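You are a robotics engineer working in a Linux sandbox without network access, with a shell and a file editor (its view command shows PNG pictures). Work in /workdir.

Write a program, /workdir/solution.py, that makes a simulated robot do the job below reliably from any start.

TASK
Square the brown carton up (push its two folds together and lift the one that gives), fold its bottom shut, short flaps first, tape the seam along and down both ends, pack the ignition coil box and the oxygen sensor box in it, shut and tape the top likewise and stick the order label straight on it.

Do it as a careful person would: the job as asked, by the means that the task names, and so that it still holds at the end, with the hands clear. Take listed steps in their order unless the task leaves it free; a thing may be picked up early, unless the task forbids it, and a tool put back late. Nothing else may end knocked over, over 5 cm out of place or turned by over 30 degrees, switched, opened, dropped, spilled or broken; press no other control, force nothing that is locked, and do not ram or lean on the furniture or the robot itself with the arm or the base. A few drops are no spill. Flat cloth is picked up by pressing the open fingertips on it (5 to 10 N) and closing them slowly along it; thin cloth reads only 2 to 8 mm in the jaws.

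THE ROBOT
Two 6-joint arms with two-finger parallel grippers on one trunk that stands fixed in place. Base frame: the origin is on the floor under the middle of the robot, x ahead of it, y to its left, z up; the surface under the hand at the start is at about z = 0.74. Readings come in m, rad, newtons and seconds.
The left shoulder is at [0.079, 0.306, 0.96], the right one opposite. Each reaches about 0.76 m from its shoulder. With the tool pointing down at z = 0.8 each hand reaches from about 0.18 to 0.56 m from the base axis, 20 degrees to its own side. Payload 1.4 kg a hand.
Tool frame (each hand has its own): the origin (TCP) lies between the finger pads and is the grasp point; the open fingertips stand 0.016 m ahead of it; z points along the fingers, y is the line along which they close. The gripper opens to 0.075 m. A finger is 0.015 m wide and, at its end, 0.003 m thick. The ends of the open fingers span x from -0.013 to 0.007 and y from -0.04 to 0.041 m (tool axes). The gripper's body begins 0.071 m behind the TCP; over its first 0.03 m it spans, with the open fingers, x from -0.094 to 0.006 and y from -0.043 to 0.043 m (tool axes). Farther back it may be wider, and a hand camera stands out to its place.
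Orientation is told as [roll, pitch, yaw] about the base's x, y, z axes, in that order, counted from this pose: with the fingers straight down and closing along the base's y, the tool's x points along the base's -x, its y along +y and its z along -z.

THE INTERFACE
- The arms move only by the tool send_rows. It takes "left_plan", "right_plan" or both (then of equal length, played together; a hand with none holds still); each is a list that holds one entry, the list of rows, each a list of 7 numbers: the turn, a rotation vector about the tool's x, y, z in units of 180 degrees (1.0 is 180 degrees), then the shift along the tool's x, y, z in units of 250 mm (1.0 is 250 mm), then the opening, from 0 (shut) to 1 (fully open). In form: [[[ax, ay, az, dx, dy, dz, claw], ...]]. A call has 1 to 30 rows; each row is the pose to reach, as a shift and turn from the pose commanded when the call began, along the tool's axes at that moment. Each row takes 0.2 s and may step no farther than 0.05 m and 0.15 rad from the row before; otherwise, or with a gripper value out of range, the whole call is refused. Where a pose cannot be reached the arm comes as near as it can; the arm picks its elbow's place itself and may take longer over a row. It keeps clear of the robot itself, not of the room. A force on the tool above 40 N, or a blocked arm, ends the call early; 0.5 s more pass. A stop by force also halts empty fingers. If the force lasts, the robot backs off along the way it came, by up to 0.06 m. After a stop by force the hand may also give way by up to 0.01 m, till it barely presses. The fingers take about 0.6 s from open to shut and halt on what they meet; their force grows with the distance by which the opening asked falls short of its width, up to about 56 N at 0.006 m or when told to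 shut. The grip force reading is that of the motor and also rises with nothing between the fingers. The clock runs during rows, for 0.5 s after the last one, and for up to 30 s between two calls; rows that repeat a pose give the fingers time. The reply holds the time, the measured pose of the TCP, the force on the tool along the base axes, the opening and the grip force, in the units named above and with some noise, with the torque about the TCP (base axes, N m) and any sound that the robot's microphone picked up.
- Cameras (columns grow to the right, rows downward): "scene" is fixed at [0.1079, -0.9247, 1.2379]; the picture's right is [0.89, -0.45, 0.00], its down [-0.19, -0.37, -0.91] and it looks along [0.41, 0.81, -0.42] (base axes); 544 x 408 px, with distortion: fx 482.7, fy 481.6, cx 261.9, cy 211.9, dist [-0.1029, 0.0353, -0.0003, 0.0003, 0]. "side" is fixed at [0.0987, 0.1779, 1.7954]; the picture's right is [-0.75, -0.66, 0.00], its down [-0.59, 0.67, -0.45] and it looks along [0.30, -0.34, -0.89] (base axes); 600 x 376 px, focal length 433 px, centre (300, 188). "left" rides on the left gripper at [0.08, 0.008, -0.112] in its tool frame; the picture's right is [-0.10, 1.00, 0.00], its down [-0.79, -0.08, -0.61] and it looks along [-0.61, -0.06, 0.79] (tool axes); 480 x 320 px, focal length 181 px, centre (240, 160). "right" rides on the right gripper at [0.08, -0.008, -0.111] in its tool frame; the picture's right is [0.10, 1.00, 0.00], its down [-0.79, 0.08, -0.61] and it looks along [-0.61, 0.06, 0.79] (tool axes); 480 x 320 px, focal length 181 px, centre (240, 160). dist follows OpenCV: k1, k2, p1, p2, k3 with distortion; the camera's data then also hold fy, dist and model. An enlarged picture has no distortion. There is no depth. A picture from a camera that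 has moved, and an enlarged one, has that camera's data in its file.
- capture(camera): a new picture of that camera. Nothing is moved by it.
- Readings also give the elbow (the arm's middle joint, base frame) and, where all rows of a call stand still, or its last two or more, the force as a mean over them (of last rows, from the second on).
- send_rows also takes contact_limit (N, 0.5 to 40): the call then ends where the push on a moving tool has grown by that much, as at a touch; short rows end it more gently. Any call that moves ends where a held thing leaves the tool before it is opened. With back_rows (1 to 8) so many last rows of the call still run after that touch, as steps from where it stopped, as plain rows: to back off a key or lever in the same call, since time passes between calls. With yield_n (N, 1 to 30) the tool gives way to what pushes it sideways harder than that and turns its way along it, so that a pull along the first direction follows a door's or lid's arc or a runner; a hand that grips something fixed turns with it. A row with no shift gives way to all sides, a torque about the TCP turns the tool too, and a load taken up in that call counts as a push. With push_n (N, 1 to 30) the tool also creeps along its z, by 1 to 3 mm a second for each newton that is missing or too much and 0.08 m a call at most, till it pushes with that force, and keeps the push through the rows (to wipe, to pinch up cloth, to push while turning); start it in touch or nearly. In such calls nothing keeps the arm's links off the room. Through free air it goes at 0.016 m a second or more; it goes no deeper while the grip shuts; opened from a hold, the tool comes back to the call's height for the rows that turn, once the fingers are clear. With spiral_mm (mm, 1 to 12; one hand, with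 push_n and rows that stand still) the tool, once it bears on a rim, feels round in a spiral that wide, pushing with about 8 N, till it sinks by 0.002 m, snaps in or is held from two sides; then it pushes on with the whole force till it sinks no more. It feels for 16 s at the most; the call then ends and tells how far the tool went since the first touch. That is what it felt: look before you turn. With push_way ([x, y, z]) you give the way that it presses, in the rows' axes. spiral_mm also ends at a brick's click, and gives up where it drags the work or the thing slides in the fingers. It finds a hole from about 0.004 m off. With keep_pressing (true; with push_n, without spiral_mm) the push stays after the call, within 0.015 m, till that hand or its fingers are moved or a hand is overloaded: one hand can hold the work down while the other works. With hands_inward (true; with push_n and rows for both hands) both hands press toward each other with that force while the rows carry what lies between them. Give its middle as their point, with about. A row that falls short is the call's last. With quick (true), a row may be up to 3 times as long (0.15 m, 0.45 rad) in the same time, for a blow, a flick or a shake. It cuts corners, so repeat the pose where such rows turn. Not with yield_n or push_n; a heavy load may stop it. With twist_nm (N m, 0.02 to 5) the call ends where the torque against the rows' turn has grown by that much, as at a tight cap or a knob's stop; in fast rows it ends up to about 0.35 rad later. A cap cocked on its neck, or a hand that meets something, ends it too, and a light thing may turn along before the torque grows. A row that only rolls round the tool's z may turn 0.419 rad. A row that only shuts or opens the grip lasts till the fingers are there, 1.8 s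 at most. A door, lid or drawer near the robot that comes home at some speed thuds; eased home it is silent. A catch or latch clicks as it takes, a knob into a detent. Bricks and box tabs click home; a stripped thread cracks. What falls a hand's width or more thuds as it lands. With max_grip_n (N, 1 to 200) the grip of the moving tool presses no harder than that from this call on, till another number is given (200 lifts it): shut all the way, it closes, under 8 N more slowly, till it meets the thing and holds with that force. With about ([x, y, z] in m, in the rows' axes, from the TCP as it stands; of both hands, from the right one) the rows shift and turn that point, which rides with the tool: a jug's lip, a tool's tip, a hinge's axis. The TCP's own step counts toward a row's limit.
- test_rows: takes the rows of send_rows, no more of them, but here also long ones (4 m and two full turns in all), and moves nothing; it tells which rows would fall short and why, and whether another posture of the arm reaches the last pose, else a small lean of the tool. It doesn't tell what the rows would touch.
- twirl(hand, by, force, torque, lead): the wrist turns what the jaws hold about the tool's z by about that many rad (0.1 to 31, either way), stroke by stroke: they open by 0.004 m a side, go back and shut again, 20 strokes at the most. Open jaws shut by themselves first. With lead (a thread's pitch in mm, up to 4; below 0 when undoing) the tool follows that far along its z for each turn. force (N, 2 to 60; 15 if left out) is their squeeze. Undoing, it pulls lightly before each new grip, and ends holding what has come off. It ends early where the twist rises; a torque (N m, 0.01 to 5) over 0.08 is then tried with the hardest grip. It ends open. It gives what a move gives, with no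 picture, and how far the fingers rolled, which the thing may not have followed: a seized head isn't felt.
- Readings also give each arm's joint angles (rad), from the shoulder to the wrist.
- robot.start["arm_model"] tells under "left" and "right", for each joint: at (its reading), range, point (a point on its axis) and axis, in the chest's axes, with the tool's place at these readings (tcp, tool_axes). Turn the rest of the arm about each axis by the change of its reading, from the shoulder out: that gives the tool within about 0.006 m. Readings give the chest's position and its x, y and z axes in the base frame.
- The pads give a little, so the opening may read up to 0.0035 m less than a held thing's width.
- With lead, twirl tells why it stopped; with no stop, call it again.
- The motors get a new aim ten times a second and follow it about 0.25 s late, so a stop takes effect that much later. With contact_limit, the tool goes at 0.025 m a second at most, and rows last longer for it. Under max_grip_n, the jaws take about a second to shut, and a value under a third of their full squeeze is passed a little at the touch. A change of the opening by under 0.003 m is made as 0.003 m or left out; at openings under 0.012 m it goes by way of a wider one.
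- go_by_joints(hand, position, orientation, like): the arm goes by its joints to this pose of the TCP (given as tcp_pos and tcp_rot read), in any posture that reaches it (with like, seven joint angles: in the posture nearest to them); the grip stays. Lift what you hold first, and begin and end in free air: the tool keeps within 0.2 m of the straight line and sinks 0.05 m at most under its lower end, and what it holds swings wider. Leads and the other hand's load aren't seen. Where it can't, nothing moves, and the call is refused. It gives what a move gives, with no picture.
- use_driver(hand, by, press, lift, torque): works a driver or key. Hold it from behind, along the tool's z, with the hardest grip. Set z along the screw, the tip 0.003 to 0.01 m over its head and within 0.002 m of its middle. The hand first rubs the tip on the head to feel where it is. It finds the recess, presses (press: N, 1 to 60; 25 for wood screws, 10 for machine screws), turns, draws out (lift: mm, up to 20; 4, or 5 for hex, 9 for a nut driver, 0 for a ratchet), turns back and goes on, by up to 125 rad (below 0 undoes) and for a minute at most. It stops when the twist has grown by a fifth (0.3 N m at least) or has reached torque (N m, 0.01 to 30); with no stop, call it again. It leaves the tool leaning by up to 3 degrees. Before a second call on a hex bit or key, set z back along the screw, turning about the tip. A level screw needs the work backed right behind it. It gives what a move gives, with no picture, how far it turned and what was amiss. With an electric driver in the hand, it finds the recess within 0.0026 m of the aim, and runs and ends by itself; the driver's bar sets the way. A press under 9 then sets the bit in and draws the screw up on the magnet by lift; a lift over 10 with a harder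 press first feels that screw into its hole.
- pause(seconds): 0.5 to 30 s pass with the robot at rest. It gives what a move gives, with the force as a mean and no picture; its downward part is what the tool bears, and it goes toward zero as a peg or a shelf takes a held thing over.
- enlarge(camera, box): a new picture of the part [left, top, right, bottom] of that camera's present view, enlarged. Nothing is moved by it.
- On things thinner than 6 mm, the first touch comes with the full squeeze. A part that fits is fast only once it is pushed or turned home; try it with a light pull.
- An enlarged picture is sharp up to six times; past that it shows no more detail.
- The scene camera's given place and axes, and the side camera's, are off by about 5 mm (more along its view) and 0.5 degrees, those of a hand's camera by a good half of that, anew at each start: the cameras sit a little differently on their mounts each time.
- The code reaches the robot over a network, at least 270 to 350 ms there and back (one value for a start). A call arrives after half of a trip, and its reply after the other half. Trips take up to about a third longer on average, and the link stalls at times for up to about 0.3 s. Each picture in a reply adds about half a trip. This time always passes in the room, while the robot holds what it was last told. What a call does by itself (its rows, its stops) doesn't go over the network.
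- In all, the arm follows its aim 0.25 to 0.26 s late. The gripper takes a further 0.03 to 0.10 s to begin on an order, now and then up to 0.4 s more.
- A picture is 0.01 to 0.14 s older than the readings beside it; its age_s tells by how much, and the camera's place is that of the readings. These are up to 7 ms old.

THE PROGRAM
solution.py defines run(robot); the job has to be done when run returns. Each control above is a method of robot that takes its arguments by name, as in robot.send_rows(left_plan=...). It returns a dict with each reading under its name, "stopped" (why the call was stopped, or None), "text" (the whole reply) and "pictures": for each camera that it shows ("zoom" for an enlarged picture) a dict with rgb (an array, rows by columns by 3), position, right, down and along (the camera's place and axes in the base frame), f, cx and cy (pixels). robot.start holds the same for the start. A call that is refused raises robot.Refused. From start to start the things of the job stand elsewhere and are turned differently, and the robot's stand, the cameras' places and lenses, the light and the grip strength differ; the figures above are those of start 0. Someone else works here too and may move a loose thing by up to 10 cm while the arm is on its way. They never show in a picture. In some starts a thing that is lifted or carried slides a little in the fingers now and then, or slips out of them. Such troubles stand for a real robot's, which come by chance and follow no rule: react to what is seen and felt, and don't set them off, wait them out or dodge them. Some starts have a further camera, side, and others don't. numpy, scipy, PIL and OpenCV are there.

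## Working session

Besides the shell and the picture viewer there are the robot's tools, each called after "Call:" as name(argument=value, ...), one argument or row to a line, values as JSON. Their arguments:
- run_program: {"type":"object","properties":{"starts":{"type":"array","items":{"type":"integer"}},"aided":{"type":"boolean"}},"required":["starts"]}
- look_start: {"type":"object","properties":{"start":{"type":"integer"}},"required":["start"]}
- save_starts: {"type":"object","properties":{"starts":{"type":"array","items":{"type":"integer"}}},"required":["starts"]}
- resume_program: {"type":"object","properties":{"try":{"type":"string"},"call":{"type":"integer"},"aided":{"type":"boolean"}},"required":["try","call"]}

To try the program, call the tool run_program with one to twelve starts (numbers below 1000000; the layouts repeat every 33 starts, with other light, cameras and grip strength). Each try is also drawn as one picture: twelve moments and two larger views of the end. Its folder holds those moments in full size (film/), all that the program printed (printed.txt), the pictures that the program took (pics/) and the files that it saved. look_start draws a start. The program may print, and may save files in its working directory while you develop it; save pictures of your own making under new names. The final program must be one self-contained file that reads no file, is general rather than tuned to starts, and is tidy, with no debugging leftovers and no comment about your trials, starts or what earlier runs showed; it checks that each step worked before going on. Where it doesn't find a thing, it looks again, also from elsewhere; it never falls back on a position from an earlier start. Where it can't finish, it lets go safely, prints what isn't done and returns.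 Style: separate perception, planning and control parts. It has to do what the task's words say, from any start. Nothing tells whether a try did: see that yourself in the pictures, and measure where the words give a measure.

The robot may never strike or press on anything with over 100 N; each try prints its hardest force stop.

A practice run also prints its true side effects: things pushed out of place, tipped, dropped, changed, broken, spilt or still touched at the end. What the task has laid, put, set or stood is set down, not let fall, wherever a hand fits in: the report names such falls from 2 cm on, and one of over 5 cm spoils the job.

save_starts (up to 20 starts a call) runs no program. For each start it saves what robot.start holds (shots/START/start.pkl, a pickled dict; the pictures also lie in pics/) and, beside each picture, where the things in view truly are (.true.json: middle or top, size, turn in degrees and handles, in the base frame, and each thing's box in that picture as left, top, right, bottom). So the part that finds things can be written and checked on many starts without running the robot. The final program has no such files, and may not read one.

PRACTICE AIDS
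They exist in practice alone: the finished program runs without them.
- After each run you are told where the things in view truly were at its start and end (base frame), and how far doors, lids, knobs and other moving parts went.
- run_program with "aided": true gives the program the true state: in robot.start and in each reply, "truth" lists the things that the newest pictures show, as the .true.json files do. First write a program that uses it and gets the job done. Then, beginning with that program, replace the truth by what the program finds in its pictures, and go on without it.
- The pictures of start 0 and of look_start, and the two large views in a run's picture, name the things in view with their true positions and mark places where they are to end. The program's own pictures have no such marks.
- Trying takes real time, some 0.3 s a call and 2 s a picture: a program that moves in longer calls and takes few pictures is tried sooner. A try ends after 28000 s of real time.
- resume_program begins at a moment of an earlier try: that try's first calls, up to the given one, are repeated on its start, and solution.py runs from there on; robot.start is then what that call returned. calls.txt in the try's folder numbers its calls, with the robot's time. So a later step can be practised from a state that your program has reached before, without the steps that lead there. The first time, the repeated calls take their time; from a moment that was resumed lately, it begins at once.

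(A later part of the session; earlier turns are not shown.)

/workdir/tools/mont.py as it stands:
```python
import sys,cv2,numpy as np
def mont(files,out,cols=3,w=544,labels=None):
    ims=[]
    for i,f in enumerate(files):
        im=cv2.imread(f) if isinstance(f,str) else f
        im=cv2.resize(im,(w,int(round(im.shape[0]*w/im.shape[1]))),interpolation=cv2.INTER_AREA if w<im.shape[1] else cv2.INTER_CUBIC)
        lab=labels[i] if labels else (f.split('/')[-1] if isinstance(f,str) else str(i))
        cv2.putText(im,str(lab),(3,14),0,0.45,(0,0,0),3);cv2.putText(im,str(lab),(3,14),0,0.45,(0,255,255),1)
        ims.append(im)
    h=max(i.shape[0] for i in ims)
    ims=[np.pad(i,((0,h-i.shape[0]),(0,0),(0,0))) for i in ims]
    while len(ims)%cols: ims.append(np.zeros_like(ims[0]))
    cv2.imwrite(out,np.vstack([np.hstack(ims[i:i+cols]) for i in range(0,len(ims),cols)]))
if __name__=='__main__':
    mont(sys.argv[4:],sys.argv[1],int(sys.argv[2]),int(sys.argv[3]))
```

View /workdir/view/a.png

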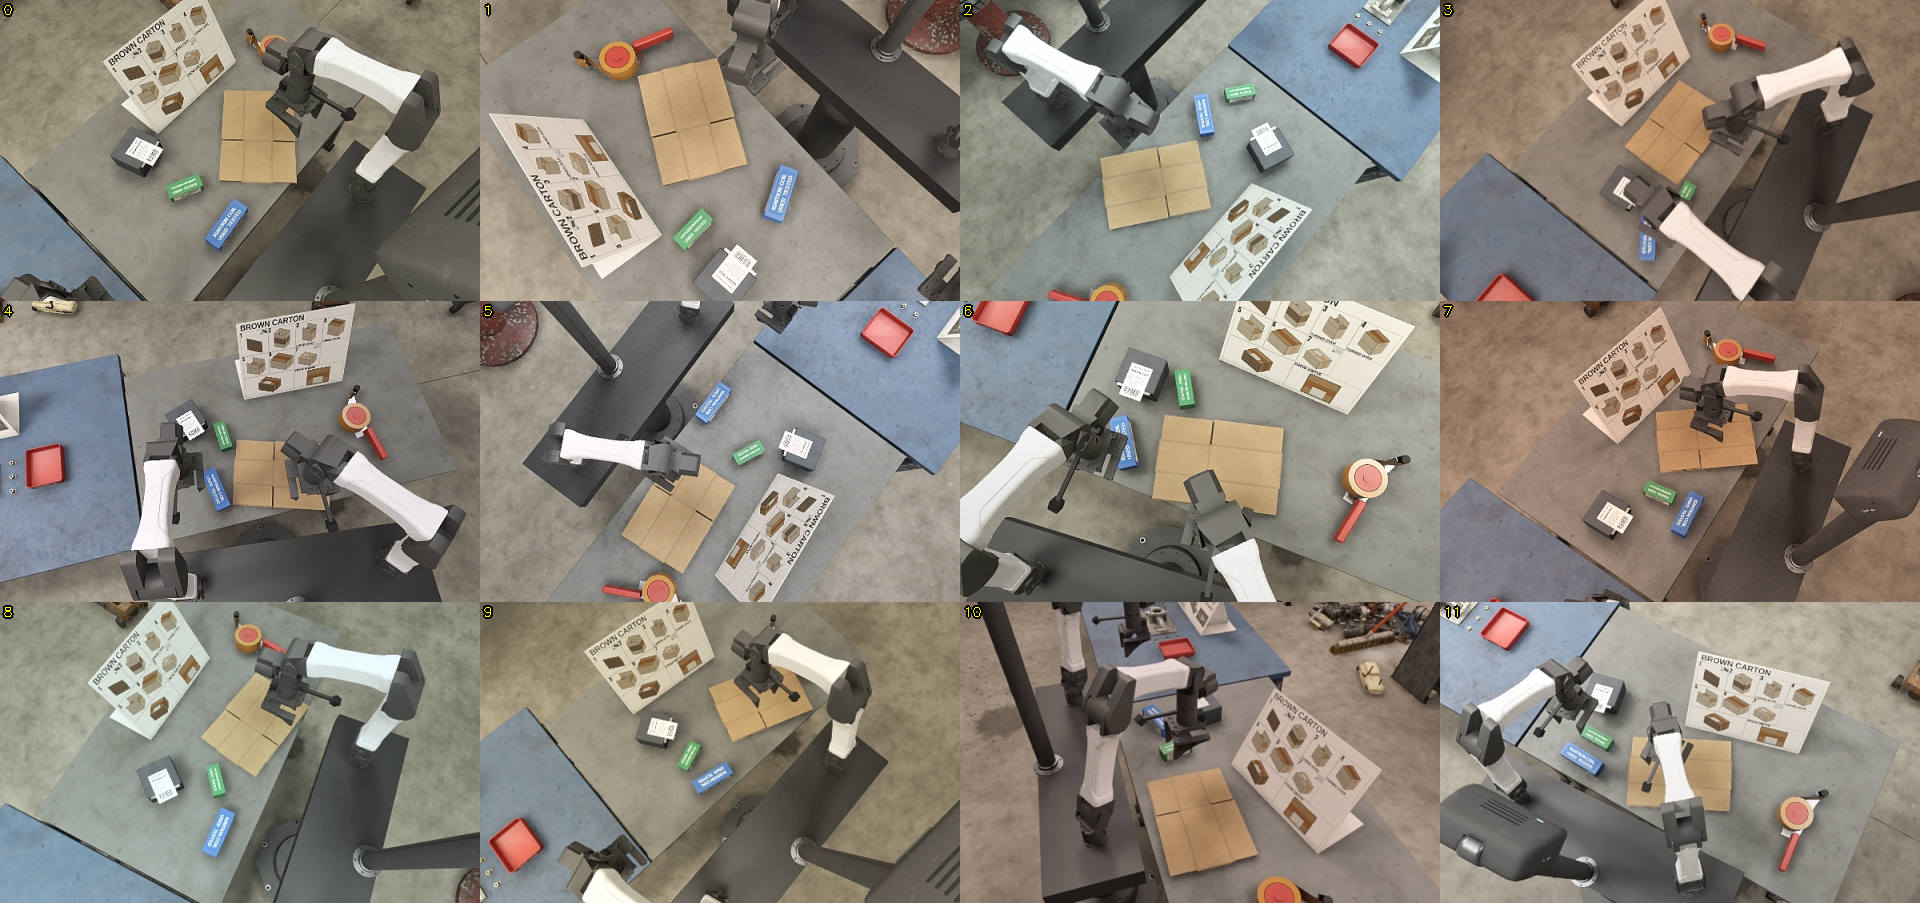

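Call:
run_program(
  starts=[0],
  aided=true,
)

```text
start 0: the program ran to its end; ended at 3 s after 6 calls; force stops 0; side effects: none; picture: runs/003_start0/film.png
truly, at the start (base frame, m): ignition coil box middle [0.303, 0.005, 0.762], turned -84.0 degrees; brown carton inside top [0.355, -0.275, 0.818], turned -51.0 degrees; oxygen sensor box middle [0.483, 0.004, 0.76], turned -116.0 degrees; order label middle [0.647, 0.011, 0.815], turned -74.0 degrees; brown carton left bottom flap middle [0.305, -0.277, 0.748], turned to 0.0 degrees (shut 90.0, open 0.0); brown carton front bottom flap middle [0.321, -0.303, 0.742], turned to 0.0 degrees (shut 90.0, open 0.0); brown carton left wall middle [0.371, -0.224, 0.748], turned to 2.0 degrees (shut 90.0, open 0.0); brown carton back bottom flap middle [0.415, -0.42, 0.751], turned to 0.0 degrees (shut 90.0, open 0.0); brown carton left top flap middle [0.437, -0.17, 0.748], turned to 0.0 degrees (shut 90.0, open 0.0); brown carton front top flap middle [0.459, -0.191, 0.742], turned to 0.0 degrees (shut 90.0, open 0.0); brown carton back wall middle [0.484, -0.364, 0.751], turned to 178.0 degrees (shut 90.0, open 0.0); brown carton right bottom flap middle [0.437, -0.441, 0.744], turned to -0.0 degrees (shut 90.0, open 0.0); brown carton back top flap middle [0.553, -0.308, 0.751], turned to 0.0 degrees (shut 90.0, open 0.0); scrap tray middle [0.605, 0.637, 0.755], turned -89.0 degrees
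truly, at the end (base frame, m): ignition coil box middle [0.303, 0.005, 0.762], turned -84.0 degrees; brown carton inside top [0.355, -0.275, 0.818], turned -51.0 degrees; oxygen sensor box middle [0.483, 0.004, 0.76], turned -116.0 degrees; order label middle [0.647, 0.011, 0.815], turned -74.0 degrees; brown carton left bottom flap middle [0.305, -0.277, 0.748], turned to 0.0 degrees (shut 90.0, open 0.0); brown carton front bottom flap middle [0.321, -0.303, 0.742], turned to 0.0 degrees (shut 90.0, open 0.0); brown carton left wall middle [0.371, -0.224, 0.748], turned to 2.0 degrees (shut 90.0, open 0.0); brown carton back bottom flap middle [0.415, -0.42, 0.751], turned to 0.0 degrees (shut 90.0, open 0.0); brown carton left top flap middle [0.437, -0.17, 0.748], turned to 0.0 degrees (shut 90.0, open 0.0); brown carton front top flap middle [0.459, -0.191, 0.742], turned to 0.0 degrees (shut 90.0, open 0.0); brown carton back wall middle [0.484, -0.364, 0.751], turned to 178.0 degrees (shut 90.0, open 0.0); brown carton right bottom flap middle [0.437, -0.441, 0.744], turned to -0.0 degrees (shut 90.0, open 0.0); brown carton back top flap middle [0.553, -0.308, 0.751], turned to 0.0 degrees (shut 90.0, open 0.0); scrap tray middle [0.605, 0.637, 0.755], turned -89.0 degrees
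truly, parts that move: brown carton left bottom flap turns from 90 (shut) to 0 (open) degrees: 0 at the start, 0 to 0 on the way, 0 at the end; brown carton front bottom flap turns from 90 (shut) to 0 (open) degrees: 0 at the start, 0 to 0 on the way, 0 at the end; brown carton left wall turns from 90 (shut) to 0 (open) degrees: 2 at the start, 2 to 2 on the way, 2 at the end; brown carton back bottom flap turns from 90 (shut) to 0 (open) degrees: 0 at the start, 0 to 0 on the way, 0 at the end; brown carton left top flap turns from 90 (shut) to 0 (open) degrees: 0 at the start, 0 to 0 on the way, 0 at the end; brown carton front top flap turns from 90 (shut) to 0 (open) degrees: 0 at the start, 0 to 0 on the way, 0 at the end; brown carton back wall turns from 90 (shut) to 0 (open) degrees: 178 at the start, 178 to 178 on the way, 178 at the end; brown carton right bottom flap turns from 90 (shut) to 0 (open) degrees: -0 at the start, -0 to -0 on the way, -0 at the end
1.79 times; it has an f, cx and cy of its own
(410, 544, 3)
```

```bash
cd /workdir; ls runs/003_start0 runs/003_start0/*/; cat runs/003_start0/calls.txt; python3 tools/mont.py view/a.png 2 900 runs/003_start0/pics/00[1-6]_zoom.png
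```

```text
runs/003_start0:
calls.txt
film
film.png
pics
printed.txt
solution.py

runs/003_start0/film/:
00_0s.png
01_0s.png
02_0s.png
03_0s.png
04_0s.png
05_0s.png
06_3s.png
07_3s.png
08_3s.png
09_3s.png
10_3s.png
11_3s.png

runs/003_start0/pics/:
000_left.json
000_left.png
000_right.json
000_right.png
000_scene.json
000_scene.png
000_side.json
000_side.png
001_zoom.json
001_zoom.png
002_zoom.json
002_zoom.png
003_zoom.json
003_zoom.png
004_zoom.json
004_zoom.png
005_zoom.json
005_zoom.png
006_zoom.json
006_zoom.png
1 0.2 s enlarge
2 0.6 s enlarge
3 1.1 s enlarge
4 1.6 s enlarge
5 2.0 s enlarge
6 2.5 s enlarge
```

View /workdir/view/a.png

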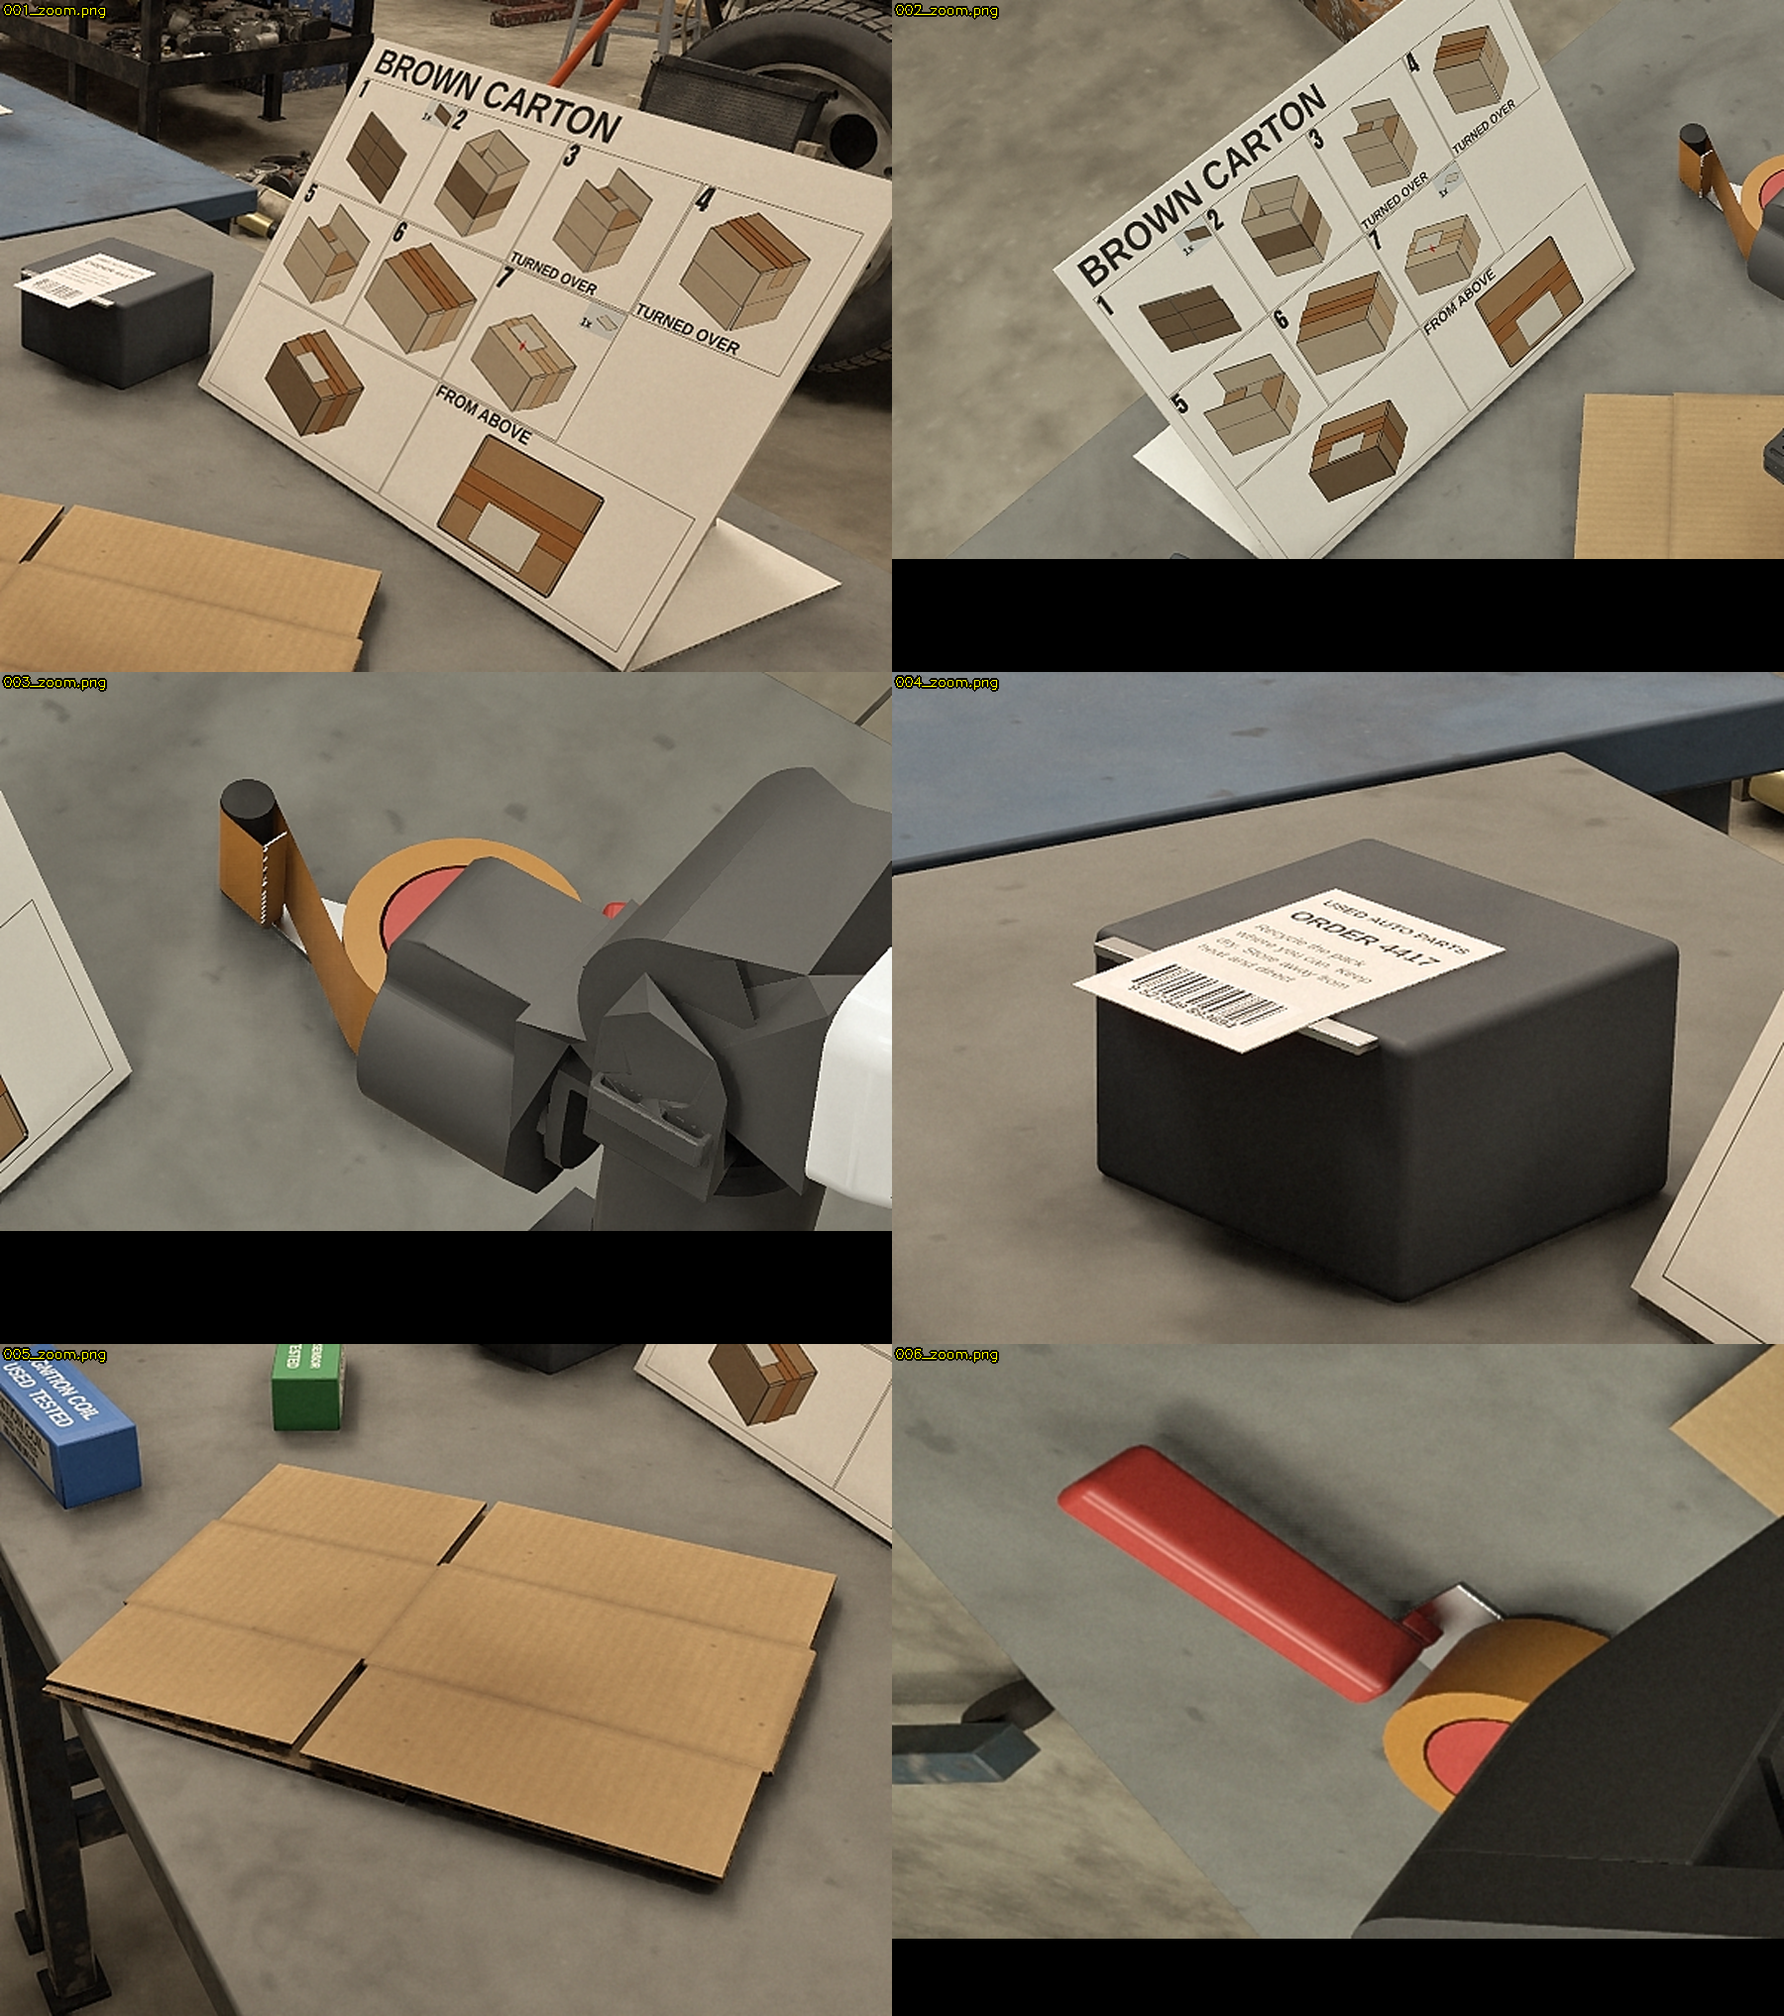

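```bash
cd /workdir; cat > solution.py <<'E'
def run(robot):
    r=robot.enlarge(camera='side',box=[455,170,595,310]); print(r['text'])
    r=robot.enlarge(camera='side',box=[500,180,580,250])
    r=robot.enlarge(camera='scene',box=[290,290,544,408])
    r=robot.enlarge(camera='scene',box=[450,305,544,385])
    r=robot.enlarge(camera='scene',box=[360,160,470,240])
    r=robot.enlarge(camera='scene',box=[440,160,544,240])
    r=robot.enlarge(camera='scene',box=[350,200,460,280])
    r=robot.enlarge(camera='scene',box=[400,230,510,310])
E
```

```text
(no output)
```

Call:
run_program(
  starts=[6],
)

```text
start 6: the program ran to its end; ended at 5 s after 8 calls; force stops 0; side effects: none; picture: runs/004_start6/film.png
truly, at the start (base frame, m): brown carton middle [0.459, 0.011, 0.742], turned -81.0 degrees; ignition coil box middle [0.447, 0.216, 0.762], turned 29.0 degrees; brown carton inside top [0.415, 0.004, 0.818], turned -81.0 degrees; oxygen sensor box middle [0.653, 0.096, 0.76], turned -155.0 degrees; order label middle [0.618, 0.226, 0.815], turned -94.0 degrees; brown carton left bottom flap middle [0.37, 0.027, 0.748], turned to 0.0 degrees (shut 90.0, open 0.0); brown carton back bottom flap middle [0.395, -0.151, 0.751], turned to 0.0 degrees (shut 90.0, open 0.0); brown carton left wall middle [0.454, 0.04, 0.748], turned to 2.0 degrees (shut 90.0, open 0.0); brown carton front bottom flap middle [0.371, -0.003, 0.742], turned to 0.0 degrees (shut 90.0, open 0.0); brown carton right bottom flap middle [0.404, -0.181, 0.744], turned to -0.0 degrees (shut 90.0, open 0.0); brown carton left top flap middle [0.538, 0.054, 0.748], turned to 0.0 degrees (shut 90.0, open 0.0); brown carton back wall middle [0.483, -0.137, 0.751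], turned to 178.0 degrees (shut 90.0, open 0.0); brown carton right wall middle [0.487, -0.167, 0.744], turned to 2.0 degrees (shut 90.0, open 0.0); brown carton front top flap middle [0.546, 0.025, 0.742], turned to 0.0 degrees (shut 90.0, open 0.0); label feeder middle [0.651, 0.224, 0.777], turned -94.0 degrees; brown carton back top flap middle [0.57, -0.123, 0.751], turned to 0.0 degrees (shut 90.0, open 0.0)
truly, at the end (base frame, m): brown carton middle [0.459, 0.011, 0.742], turned -81.0 degrees; ignition coil box middle [0.447, 0.216, 0.762], turned 29.0 degrees; brown carton inside top [0.415, 0.004, 0.818], turned -81.0 degrees; oxygen sensor box middle [0.653, 0.096, 0.76], turned -155.0 degrees; order label middle [0.618, 0.226, 0.815], turned -94.0 degrees; brown carton left bottom flap middle [0.37, 0.027, 0.748], turned to 0.0 degrees (shut 90.0, open 0.0); brown carton back bottom flap middle [0.395, -0.151, 0.751], turned to 0.0 degrees (shut 90.0, open 0.0); brown carton left wall middle [0.454, 0.04, 0.748], turned to 2.0 degrees (shut 90.0, open 0.0); brown carton front bottom flap middle [0.371, -0.003, 0.742], turned to 0.0 degrees (shut 90.0, open 0.0); brown carton right bottom flap middle [0.404, -0.181, 0.744], turned to -0.0 degrees (shut 90.0, open 0.0); brown carton left top flap middle [0.538, 0.054, 0.748], turned to 0.0 degrees (shut 90.0, open 0.0); brown carton back wall middle [0.483, -0.137, 0.751], turned to 178.0 degrees (shut 90.0, open 0.0); brown carton right wall middle [0.487, -0.167, 0.744], turned to 2.0 degrees (shut 90.0, open 0.0); brown carton front top flap middle [0.546, 0.025, 0.742], turned to 0.0 degrees (shut 90.0, open 0.0); label feeder middle [0.651, 0.224, 0.777], turned -94.0 degrees; brown carton back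 top flap middle [0.57, -0.123, 0.751], turned to 0.0 degrees (shut 90.0, open 0.0)
truly, parts that move: brown carton left bottom flap turns from 90 (shut) to 0 (open) degrees: 0 at the start, 0 to 0 on the way, 0 at the end; brown carton back bottom flap turns from 90 (shut) to 0 (open) degrees: 0 at the start, 0 to 0 on the way, 0 at the end; brown carton left wall turns from 90 (shut) to 0 (open) degrees: 2 at the start, 2 to 2 on the way, 2 at the end; brown carton front bottom flap turns from 90 (shut) to 0 (open) degrees: 0 at the start, 0 to 0 on the way, 0 at the end; brown carton right bottom flap turns from 90 (shut) to 0 (open) degrees: -0 at the start, -0 to -0 on the way, -0 at the end; brown carton left top flap turns from 90 (shut) to 0 (open) degrees: 0 at the start, 0 to 0 on the way, 0 at the end; brown carton back wall turns from 90 (shut) to 0 (open) degrees: 178 at the start, 178 to 178 on the way, 178 at the end; brown carton right wall turns from 90 (shut) to 0 (open) degrees: 2 at the start, 2 to 2 on the way, 2 at the end
2.69 times; it has an f, cx and cy of its own
```

```bash
cd /workdir; python3 tools/mont.py view/a.png 3 560 runs/004_start6/pics/00[1-8]_zoom.png runs/004_start6/film.png; python3 -c "
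from PIL import Image; print(Image.open('runs/004_start6/film.png').size, Image.open('runs/004_start6/film/00_0s.png').size)"
```

```text
(1280, 1000) (640, 400)
```

View /workdir/view/a.png

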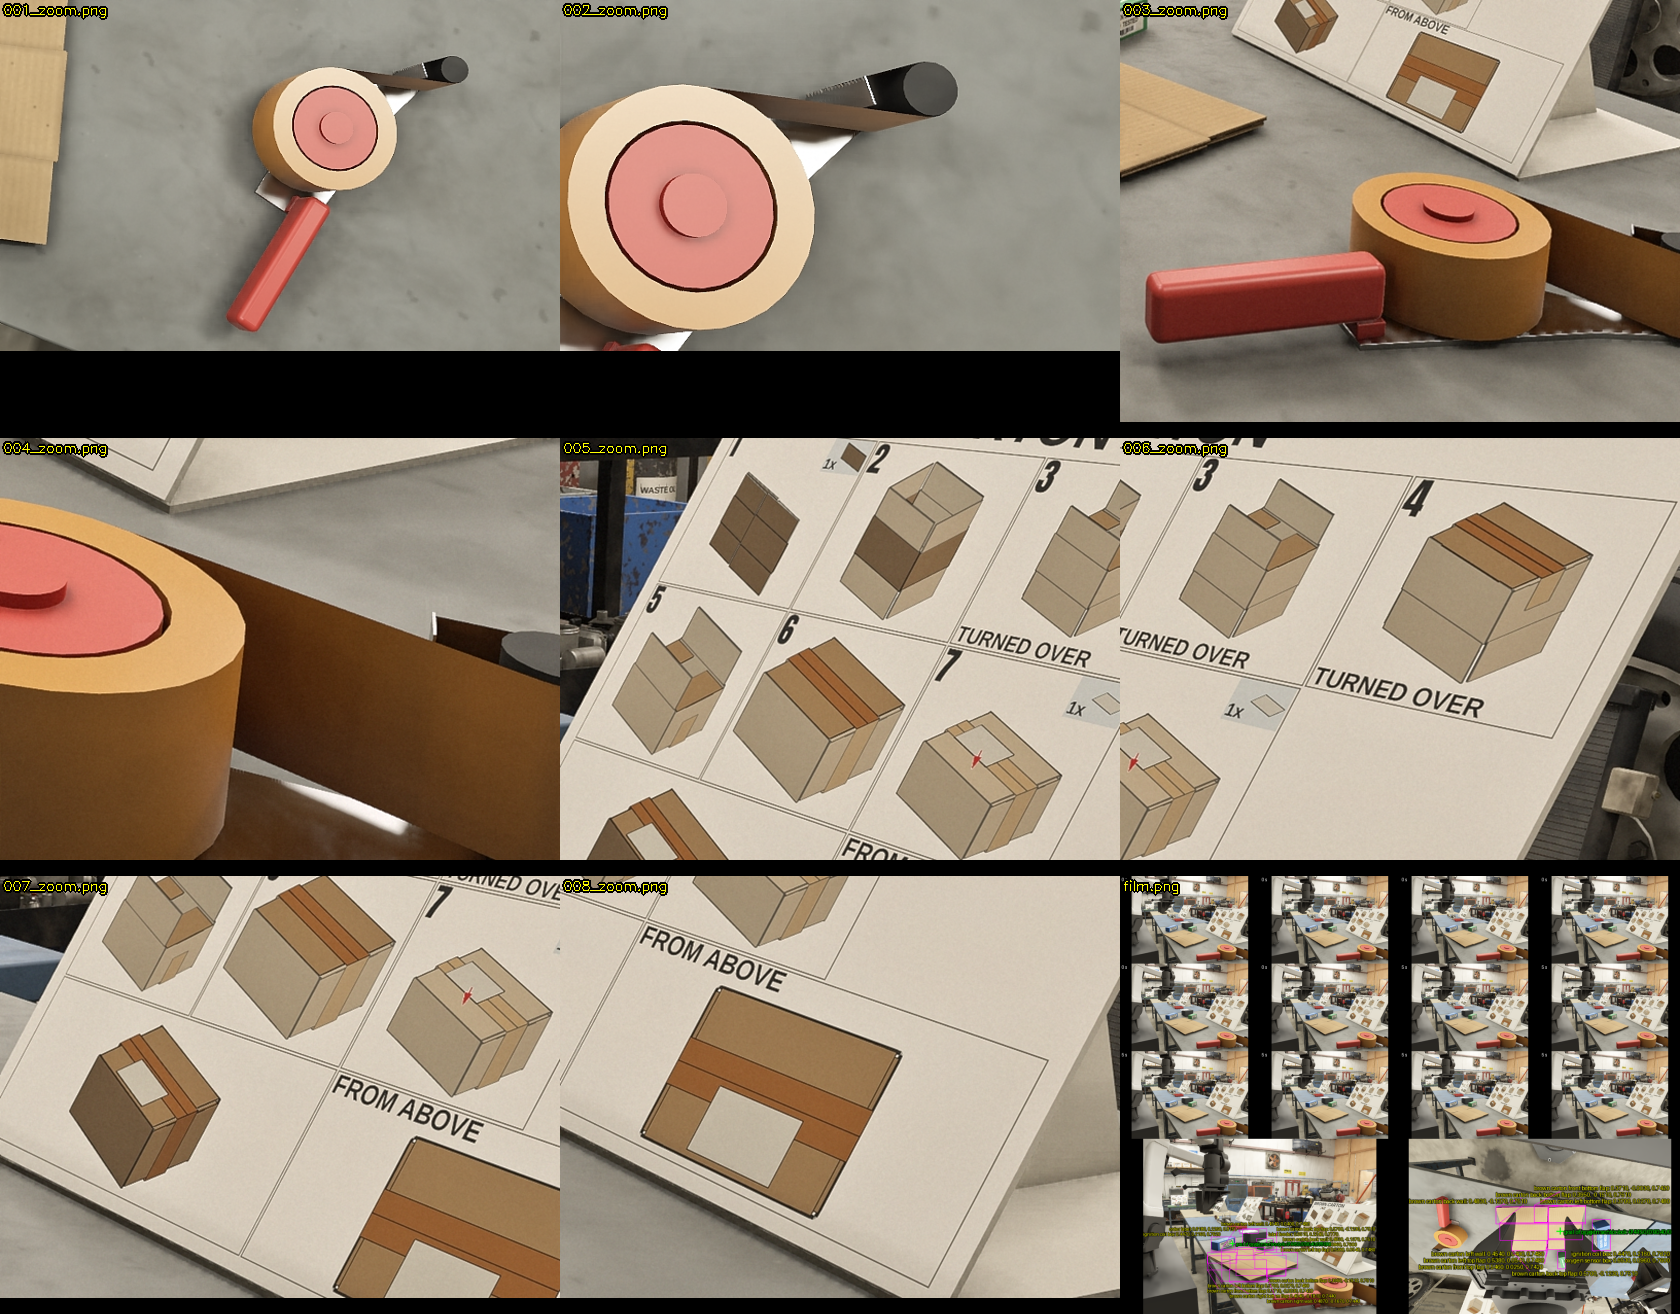

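```bash
cd /workdir; cat > tools/util.py <<'E'
import json,glob,pickle,numpy as np,cv2,sys
sys.path.insert(0,'/workdir/tools')
from mont import mont
def loadpic(f):
    p=json.load(open(f[:-4]+'.json'))
    for k in('position','right','down','along'): p[k]=np.array(p[k])
    p['rgb']=cv2.imread(f)[:,:,::-1].copy()
    return p
def proj(p,P):
    d=np.asarray(P,float)-p['position']
    z=d@p['along']; x=d@p['right']/z; y=d@p['down']/z
    if 'dist' in p:
        k1,k2,p1,p2,k3=p['dist']; r=x*x+y*y; g=1+k1*r+k2*r*r+k3*r**3
        x,y=x*g+2*p1*x*y+p2*(r+2*x*x),y*g+p1*(r+2*y*y)+2*p2*x*y
    u=np.stack([p['f']*x+p['cx']-0.5,p.get('fy',p['f'])*y+p['cy']-0.5],-1)
    u[z<=0.01]=-1e4
    return u
def ortho(p,z=0.74,x0=0.0,x1=1.0,y0=-0.8,y1=0.6,res=0.003):
    xs=np.arange(x1,x0,-res); ys=np.arange(y1,y0,-res)
    X,Y=np.meshgrid(xs,ys,indexing='ij')
    u=proj(p,np.stack([X,Y,np.full_like(X,z)],-1)).astype(np.float32)
    return cv2.remap(p['rgb'][:,:,::-1],u[...,0],u[...,1],cv2.INTER_LINEAR)
def truth(s):
    T={}
    for f in glob.glob(f'/workdir/shots/{s}/pics/*.true.json'):
        for t in json.load(open(f))['things']: T[t['name']]=t
    return T
def start(s): return pickle.load(open(f'/workdir/shots/{s}/start.pkl','rb'))
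E
python3 - <<'E'
import sys; sys.path.insert(0,'tools')
from util import *
ims=[]
for s in range(33):
    st=start(s); ps=[st['pictures'][c] for c in('scene','side')]
    p=min(ps,key=lambda p:p['along'][2])
    im=ortho(p,res=0.004,x0=0.05,x1=0.95,y0=-0.75,y1=0.5)
    for y in(0.3,-0.3):
        c=(int((0.5-y)/0.004),int((0.95-0.06)/0.004)); cv2.circle(im,c,int(0.5/0.004),(0,255,0),1)
    ims.append(im)
    print(s,[ (np.round(q['position'],2).tolist(),q['rgb'].shape[:2],round(q['f'])) for q in ps], st['pictures']['left']['rgb'].shape[:2],st['pictures']['left']['f'],'dist' in st['pictures']['left']) if s<14 else 0
mont(ims,'view/a.png',6,313,list(range(33)))
E
```

```text
0 [([0.11, -0.92, 1.24], (408, 544), 483), ([0.1, 0.18, 1.8], (376, 600), 433)] (320, 480) 181.3 False
1 [([0.19, 0.24, 2.18], (408, 544), 514), ([0.72, 0.12, 1.84], (376, 600), 496)] (320, 480) 181.3 False
2 [([0.06, 0.15, 2.15], (408, 544), 514), ([0.69, -0.3, 1.82], (376, 600), 380)] (320, 480) 181.3 False
3 [([-0.06, -0.71, 1.08], (408, 544), 428), ([0.28, 0.3, 1.78], (376, 600), 363)] (320, 480) 181.3 False
4 [([0.26, -1.22, 1.21], (408, 544), 514), ([0.2, 0.13, 1.78], (376, 600), 348)] (320, 480) 181.3 False
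5 [([-0.15, -0.75, 1.21], (408, 544), 441), ([0.52, -0.14, 2.2], (376, 600), 509)] (320, 480) 181.3 False
6 [([0.1, -0.8, 1.05], (408, 544), 445), ([0.31, -0.05, 1.78], (376, 600), 447)] (320, 480) 181.3 False
7 [([0.1, -0.95, 1.06], (408, 544), 514), ([0.17, 0.36, 2.13], (376, 600), 516)] (320, 480) 181.3 False
8 [([-0.18, -0.75, 1.21], (408, 544), 410), ([0.29, 0.17, 1.83], (376, 600), 397)] (320, 480) 181.3 False
9 [([-0.42, -1.1, 1.12], (408, 544), 514), ([0.21, 0.12, 1.85], (376, 600), 361)] (320, 480) 181.3 False
10 [([0.06, 0.13, 1.84], (408, 544), 422), ([0.14, -0.97, 1.77], (376, 600), 516)] (320, 480) 181.3 False
11 [([-0.01, -1.17, 1.41], (408, 544), 514), ([0.03, -0.28, 2.14], (376, 600), 516)] (320, 480) 181.3 False
12 [([0.01, -0.73, 1.23], (408, 544), 423), ([0.42, 0.1, 2.12], (376, 600), 516)] (320, 480) 181.3 False
13 [([0.09, 0.06, 1.72], (408, 544), 514), ([0.55, 0.34, 2.04], (376, 600), 516)] (320, 480) 181.3 False
```

View /workdir/view/a.png

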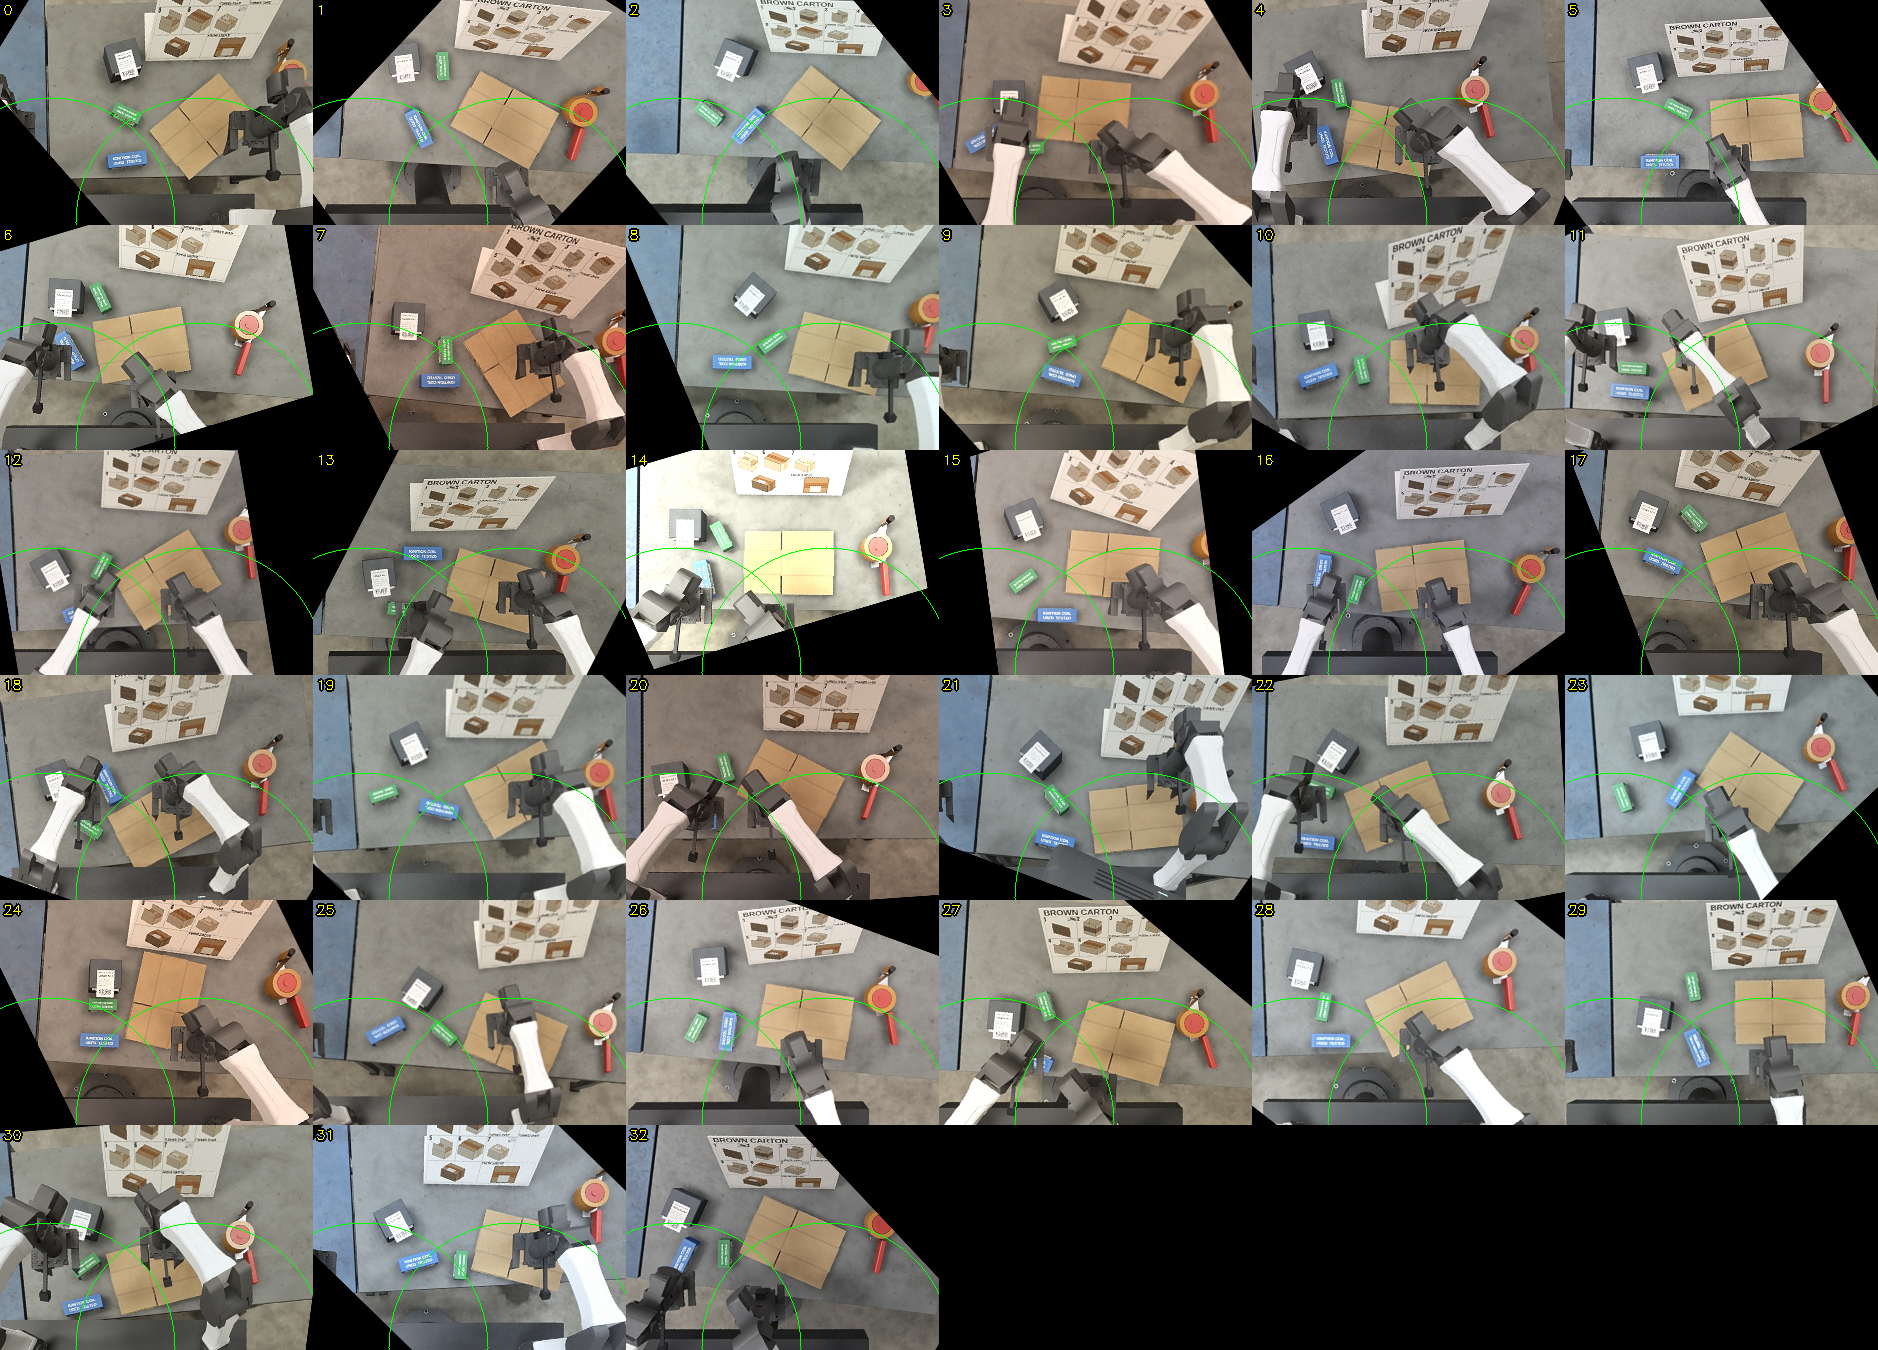

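```bash
cd /workdir; mkdir -p src exp; cat > src/a_geom.py <<'E'
import math
import numpy as np
import cv2
from scipy.spatial.transform import Rotation
from scipy.optimize import least_squares

DOWN = np.diag([-1.0, 1.0, -1.0])
X, Y, Z = np.eye(3)
rad = math.radians


def vec(*a):
    return np.array(a, float)


def unit(v):
    v = np.asarray(v, float)
    return v / np.linalg.norm(v)


def rot(axis, angle):
    return Rotation.from_rotvec(unit(axis) * angle).as_matrix()


def rotvec(R):
    return Rotation.from_matrix(R).as_rotvec()


def from_rotvec(v):
    return Rotation.from_rotvec(v).as_matrix()


def wrap(a, period=2 * math.pi):
    return (a + period / 2) % period - period / 2


def pose(R, p):
    T = np.eye(4)
    T[:3, :3] = R
    T[:3, 3] = p
    return T


def inv(T):
    return pose(T[:3, :3].T, -T[:3, :3].T @ T[:3, 3])


def apply(T, P):
    return np.asarray(P, float) @ T[:3, :3].T + T[:3, 3]


def shifted(T, d):
    return pose(T[:3, :3], T[:3, 3] + np.asarray(d, float))


def blend(A, B, s):
    R = A[:3, :3] @ from_rotvec(s * rotvec(A[:3, :3].T @ B[:3, :3]))
    return pose(R, A[:3, 3] * (1 - s) + B[:3, 3] * s)


def gap(A, B):
    return (np.linalg.norm(A[:3, 3] - B[:3, 3]),
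            np.linalg.norm(rotvec(A[:3, :3].T @ B[:3, :3])))


def tool_axes(z, x_hint):
    """Tool orientation with the fingers along z and the camera's side towards x_hint."""
    z = unit(z)
    x = unit(np.asarray(x_hint, float) - z * np.dot(x_hint, z))
    return np.column_stack([x, np.cross(z, x), z])


def from_rpy(rpy):
    return Rotation.from_euler('xyz', rpy).as_matrix() @ DOWN


def to_rpy(R):
    return Rotation.from_matrix(R @ DOWN.T).as_euler('xyz')


class Kinematics:
    """Forward and closed-form inverse kinematics of one arm."""
    USED = [0, 1, 3, 4, 5, 6]

    def __init__(self, model, chest):
        self.at = np.array(model['at'])[self.USED]
        self.range = np.array(model['range'])[self.USED]
        self.point = np.array(model['point'])[self.USED] + chest
        self.axis = np.array([unit(model['axis'][i]) for i in self.USED])
        axes = Rotation.from_matrix(np.array(model['tool_axes']).T).as_matrix()
        self.home = pose(axes, np.array(model['tcp']) + chest)
        self.mirror = np.sign(self.axis[0][2])

    def frames(self, q):
        T, out = np.eye(4), []
        for a, p, d in zip(self.axis, self.point, np.asarray(q) - self.at):
            R = from_rotvec(a * d)
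            T = T @ pose(R, p - R @ p)
            out.append(T)
        return out

    def fk(self, q):
        return self.frames(q)[-1] @ self.home
E
python3 - <<'E'
import sys; sys.path.insert(0,'tools'); sys.path.insert(0,'src')
from util import *
from a_geom import *
np.set_printoptions(precision=4,suppress=True)
for s in (0,5):
  st=start(s)
  for side in('left','right'):
    k=Kinematics(st['arm_model'][side],vec(*st['chest position']))
    q=vec(0,0,np.pi/2,np.pi/2,np.pi/2,0)
    F=k.frames(q)
    print(side,k.fk(q)[:3].ravel())
    print([ (apply(F[i],k.point[i]),F[i][:3,:3]@k.axis[i]) for i in range(6)])
print([ (round(start(s)['chest position'][2],3),round(truth(s)['oxygen sensor box']['foot_top_z'][0],3)) for s in range(0,33,3)])
E
```

```text
left [-1.      0.      0.0001  0.281   0.      1.     -0.      0.3    -0.0001
 -0.     -1.      1.0437]
[(array([0.06  , 0.3   , 0.9191]), array([ 0.,  0., -1.])), (array([0.08, 0.3 , 0.96]), array([-0.,  1., -0.])), (array([0.08 , 0.3  , 1.224]), array([-0.,  1.,  0.])), (array([0.325, 0.3  , 1.284]), array([-0.,  1., -0.])), (array([0.3645, 0.3   , 1.21  ]), array([1.    , 0.    , 0.0001])), (array([0.3251, 0.3   , 1.1747]), array([-0.0001,  0.    ,  1.    ]))]
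right [-1.      0.0002  0.      0.281   0.0002  1.      0.0001 -0.3    -0.
  0.0001 -1.      1.0437]
[(array([ 0.06  , -0.3   ,  0.9191]), array([0., 0., 1.])), (array([ 0.08, -0.3 ,  0.96]), array([ 0.0001,  1.    , -0.    ])), (array([ 0.08 , -0.3  ,  1.224]), array([0.0001, 1.    , 0.    ])), (array([ 0.325, -0.3  ,  1.284]), array([ 0.0001,  1.    , -0.    ])), (array([ 0.3645, -0.3   ,  1.21  ]), array([-1.    ,  0.0001, -0.0001])), (array([ 0.325 , -0.3   ,  1.1747]), array([ 0.    ,  0.0001, -1.    ]))]
left [-1.     -0.0001 -0.      0.2811 -0.0001  1.     -0.      0.3     0.
 -0.     -1.      1.0436]
[(array([0.0602, 0.3   , 0.919 ]), array([ 0.,  0., -1.])), (array([0.0802, 0.3   , 0.9599]), array([-0.0001,  1.    , -0.    ])), (array([0.0802, 0.2999, 1.2239]), array([-0.0001,  1.    , -0.    ])), (array([0.3252, 0.3   , 1.2839]), array([-0.0001,  1.    ,  0.    ])), (array([0.3647, 0.3   , 1.2099]), array([ 1.    ,  0.0001, -0.    ])), (array([0.3252, 0.3   , 1.1747]), array([0.0001, 0.    , 1.    ]))]
right [-1.     -0.0001 -0.      0.2812 -0.0001  1.      0.0001 -0.3     0.
  0.0001 -1.      1.0436]
[(array([ 0.0602, -0.3   ,  0.919 ]), array([0., 0., 1.])), (array([ 0.0802, -0.2999,  0.9599]), array([-0.,  1.,  0.])), (array([ 0.0802, -0.3   ,  1.2239]), array([-0.,  1.,  0.])), (array([ 0.3253, -0.3   ,  1.2839]), array([-0.,  1.,  0.])), (array([ 0.3647, -0.3   ,  1.2099]), array([-1., -0.,  0.])), (array([ 0.3253, -0.3   ,  1.1746]), array([-0.    ,  0.0001, -1.    ]))]
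[(0.96, 0.74), (0.96, 0.74), (0.96, 0.74), (0.96, 0.74), (0.96, 0.74), (0.96, 0.74), (0.96, 0.74), (0.96, 0.74), (0.96, 0.74), (0.96, 0.74), (0.96, 0.74)]
```

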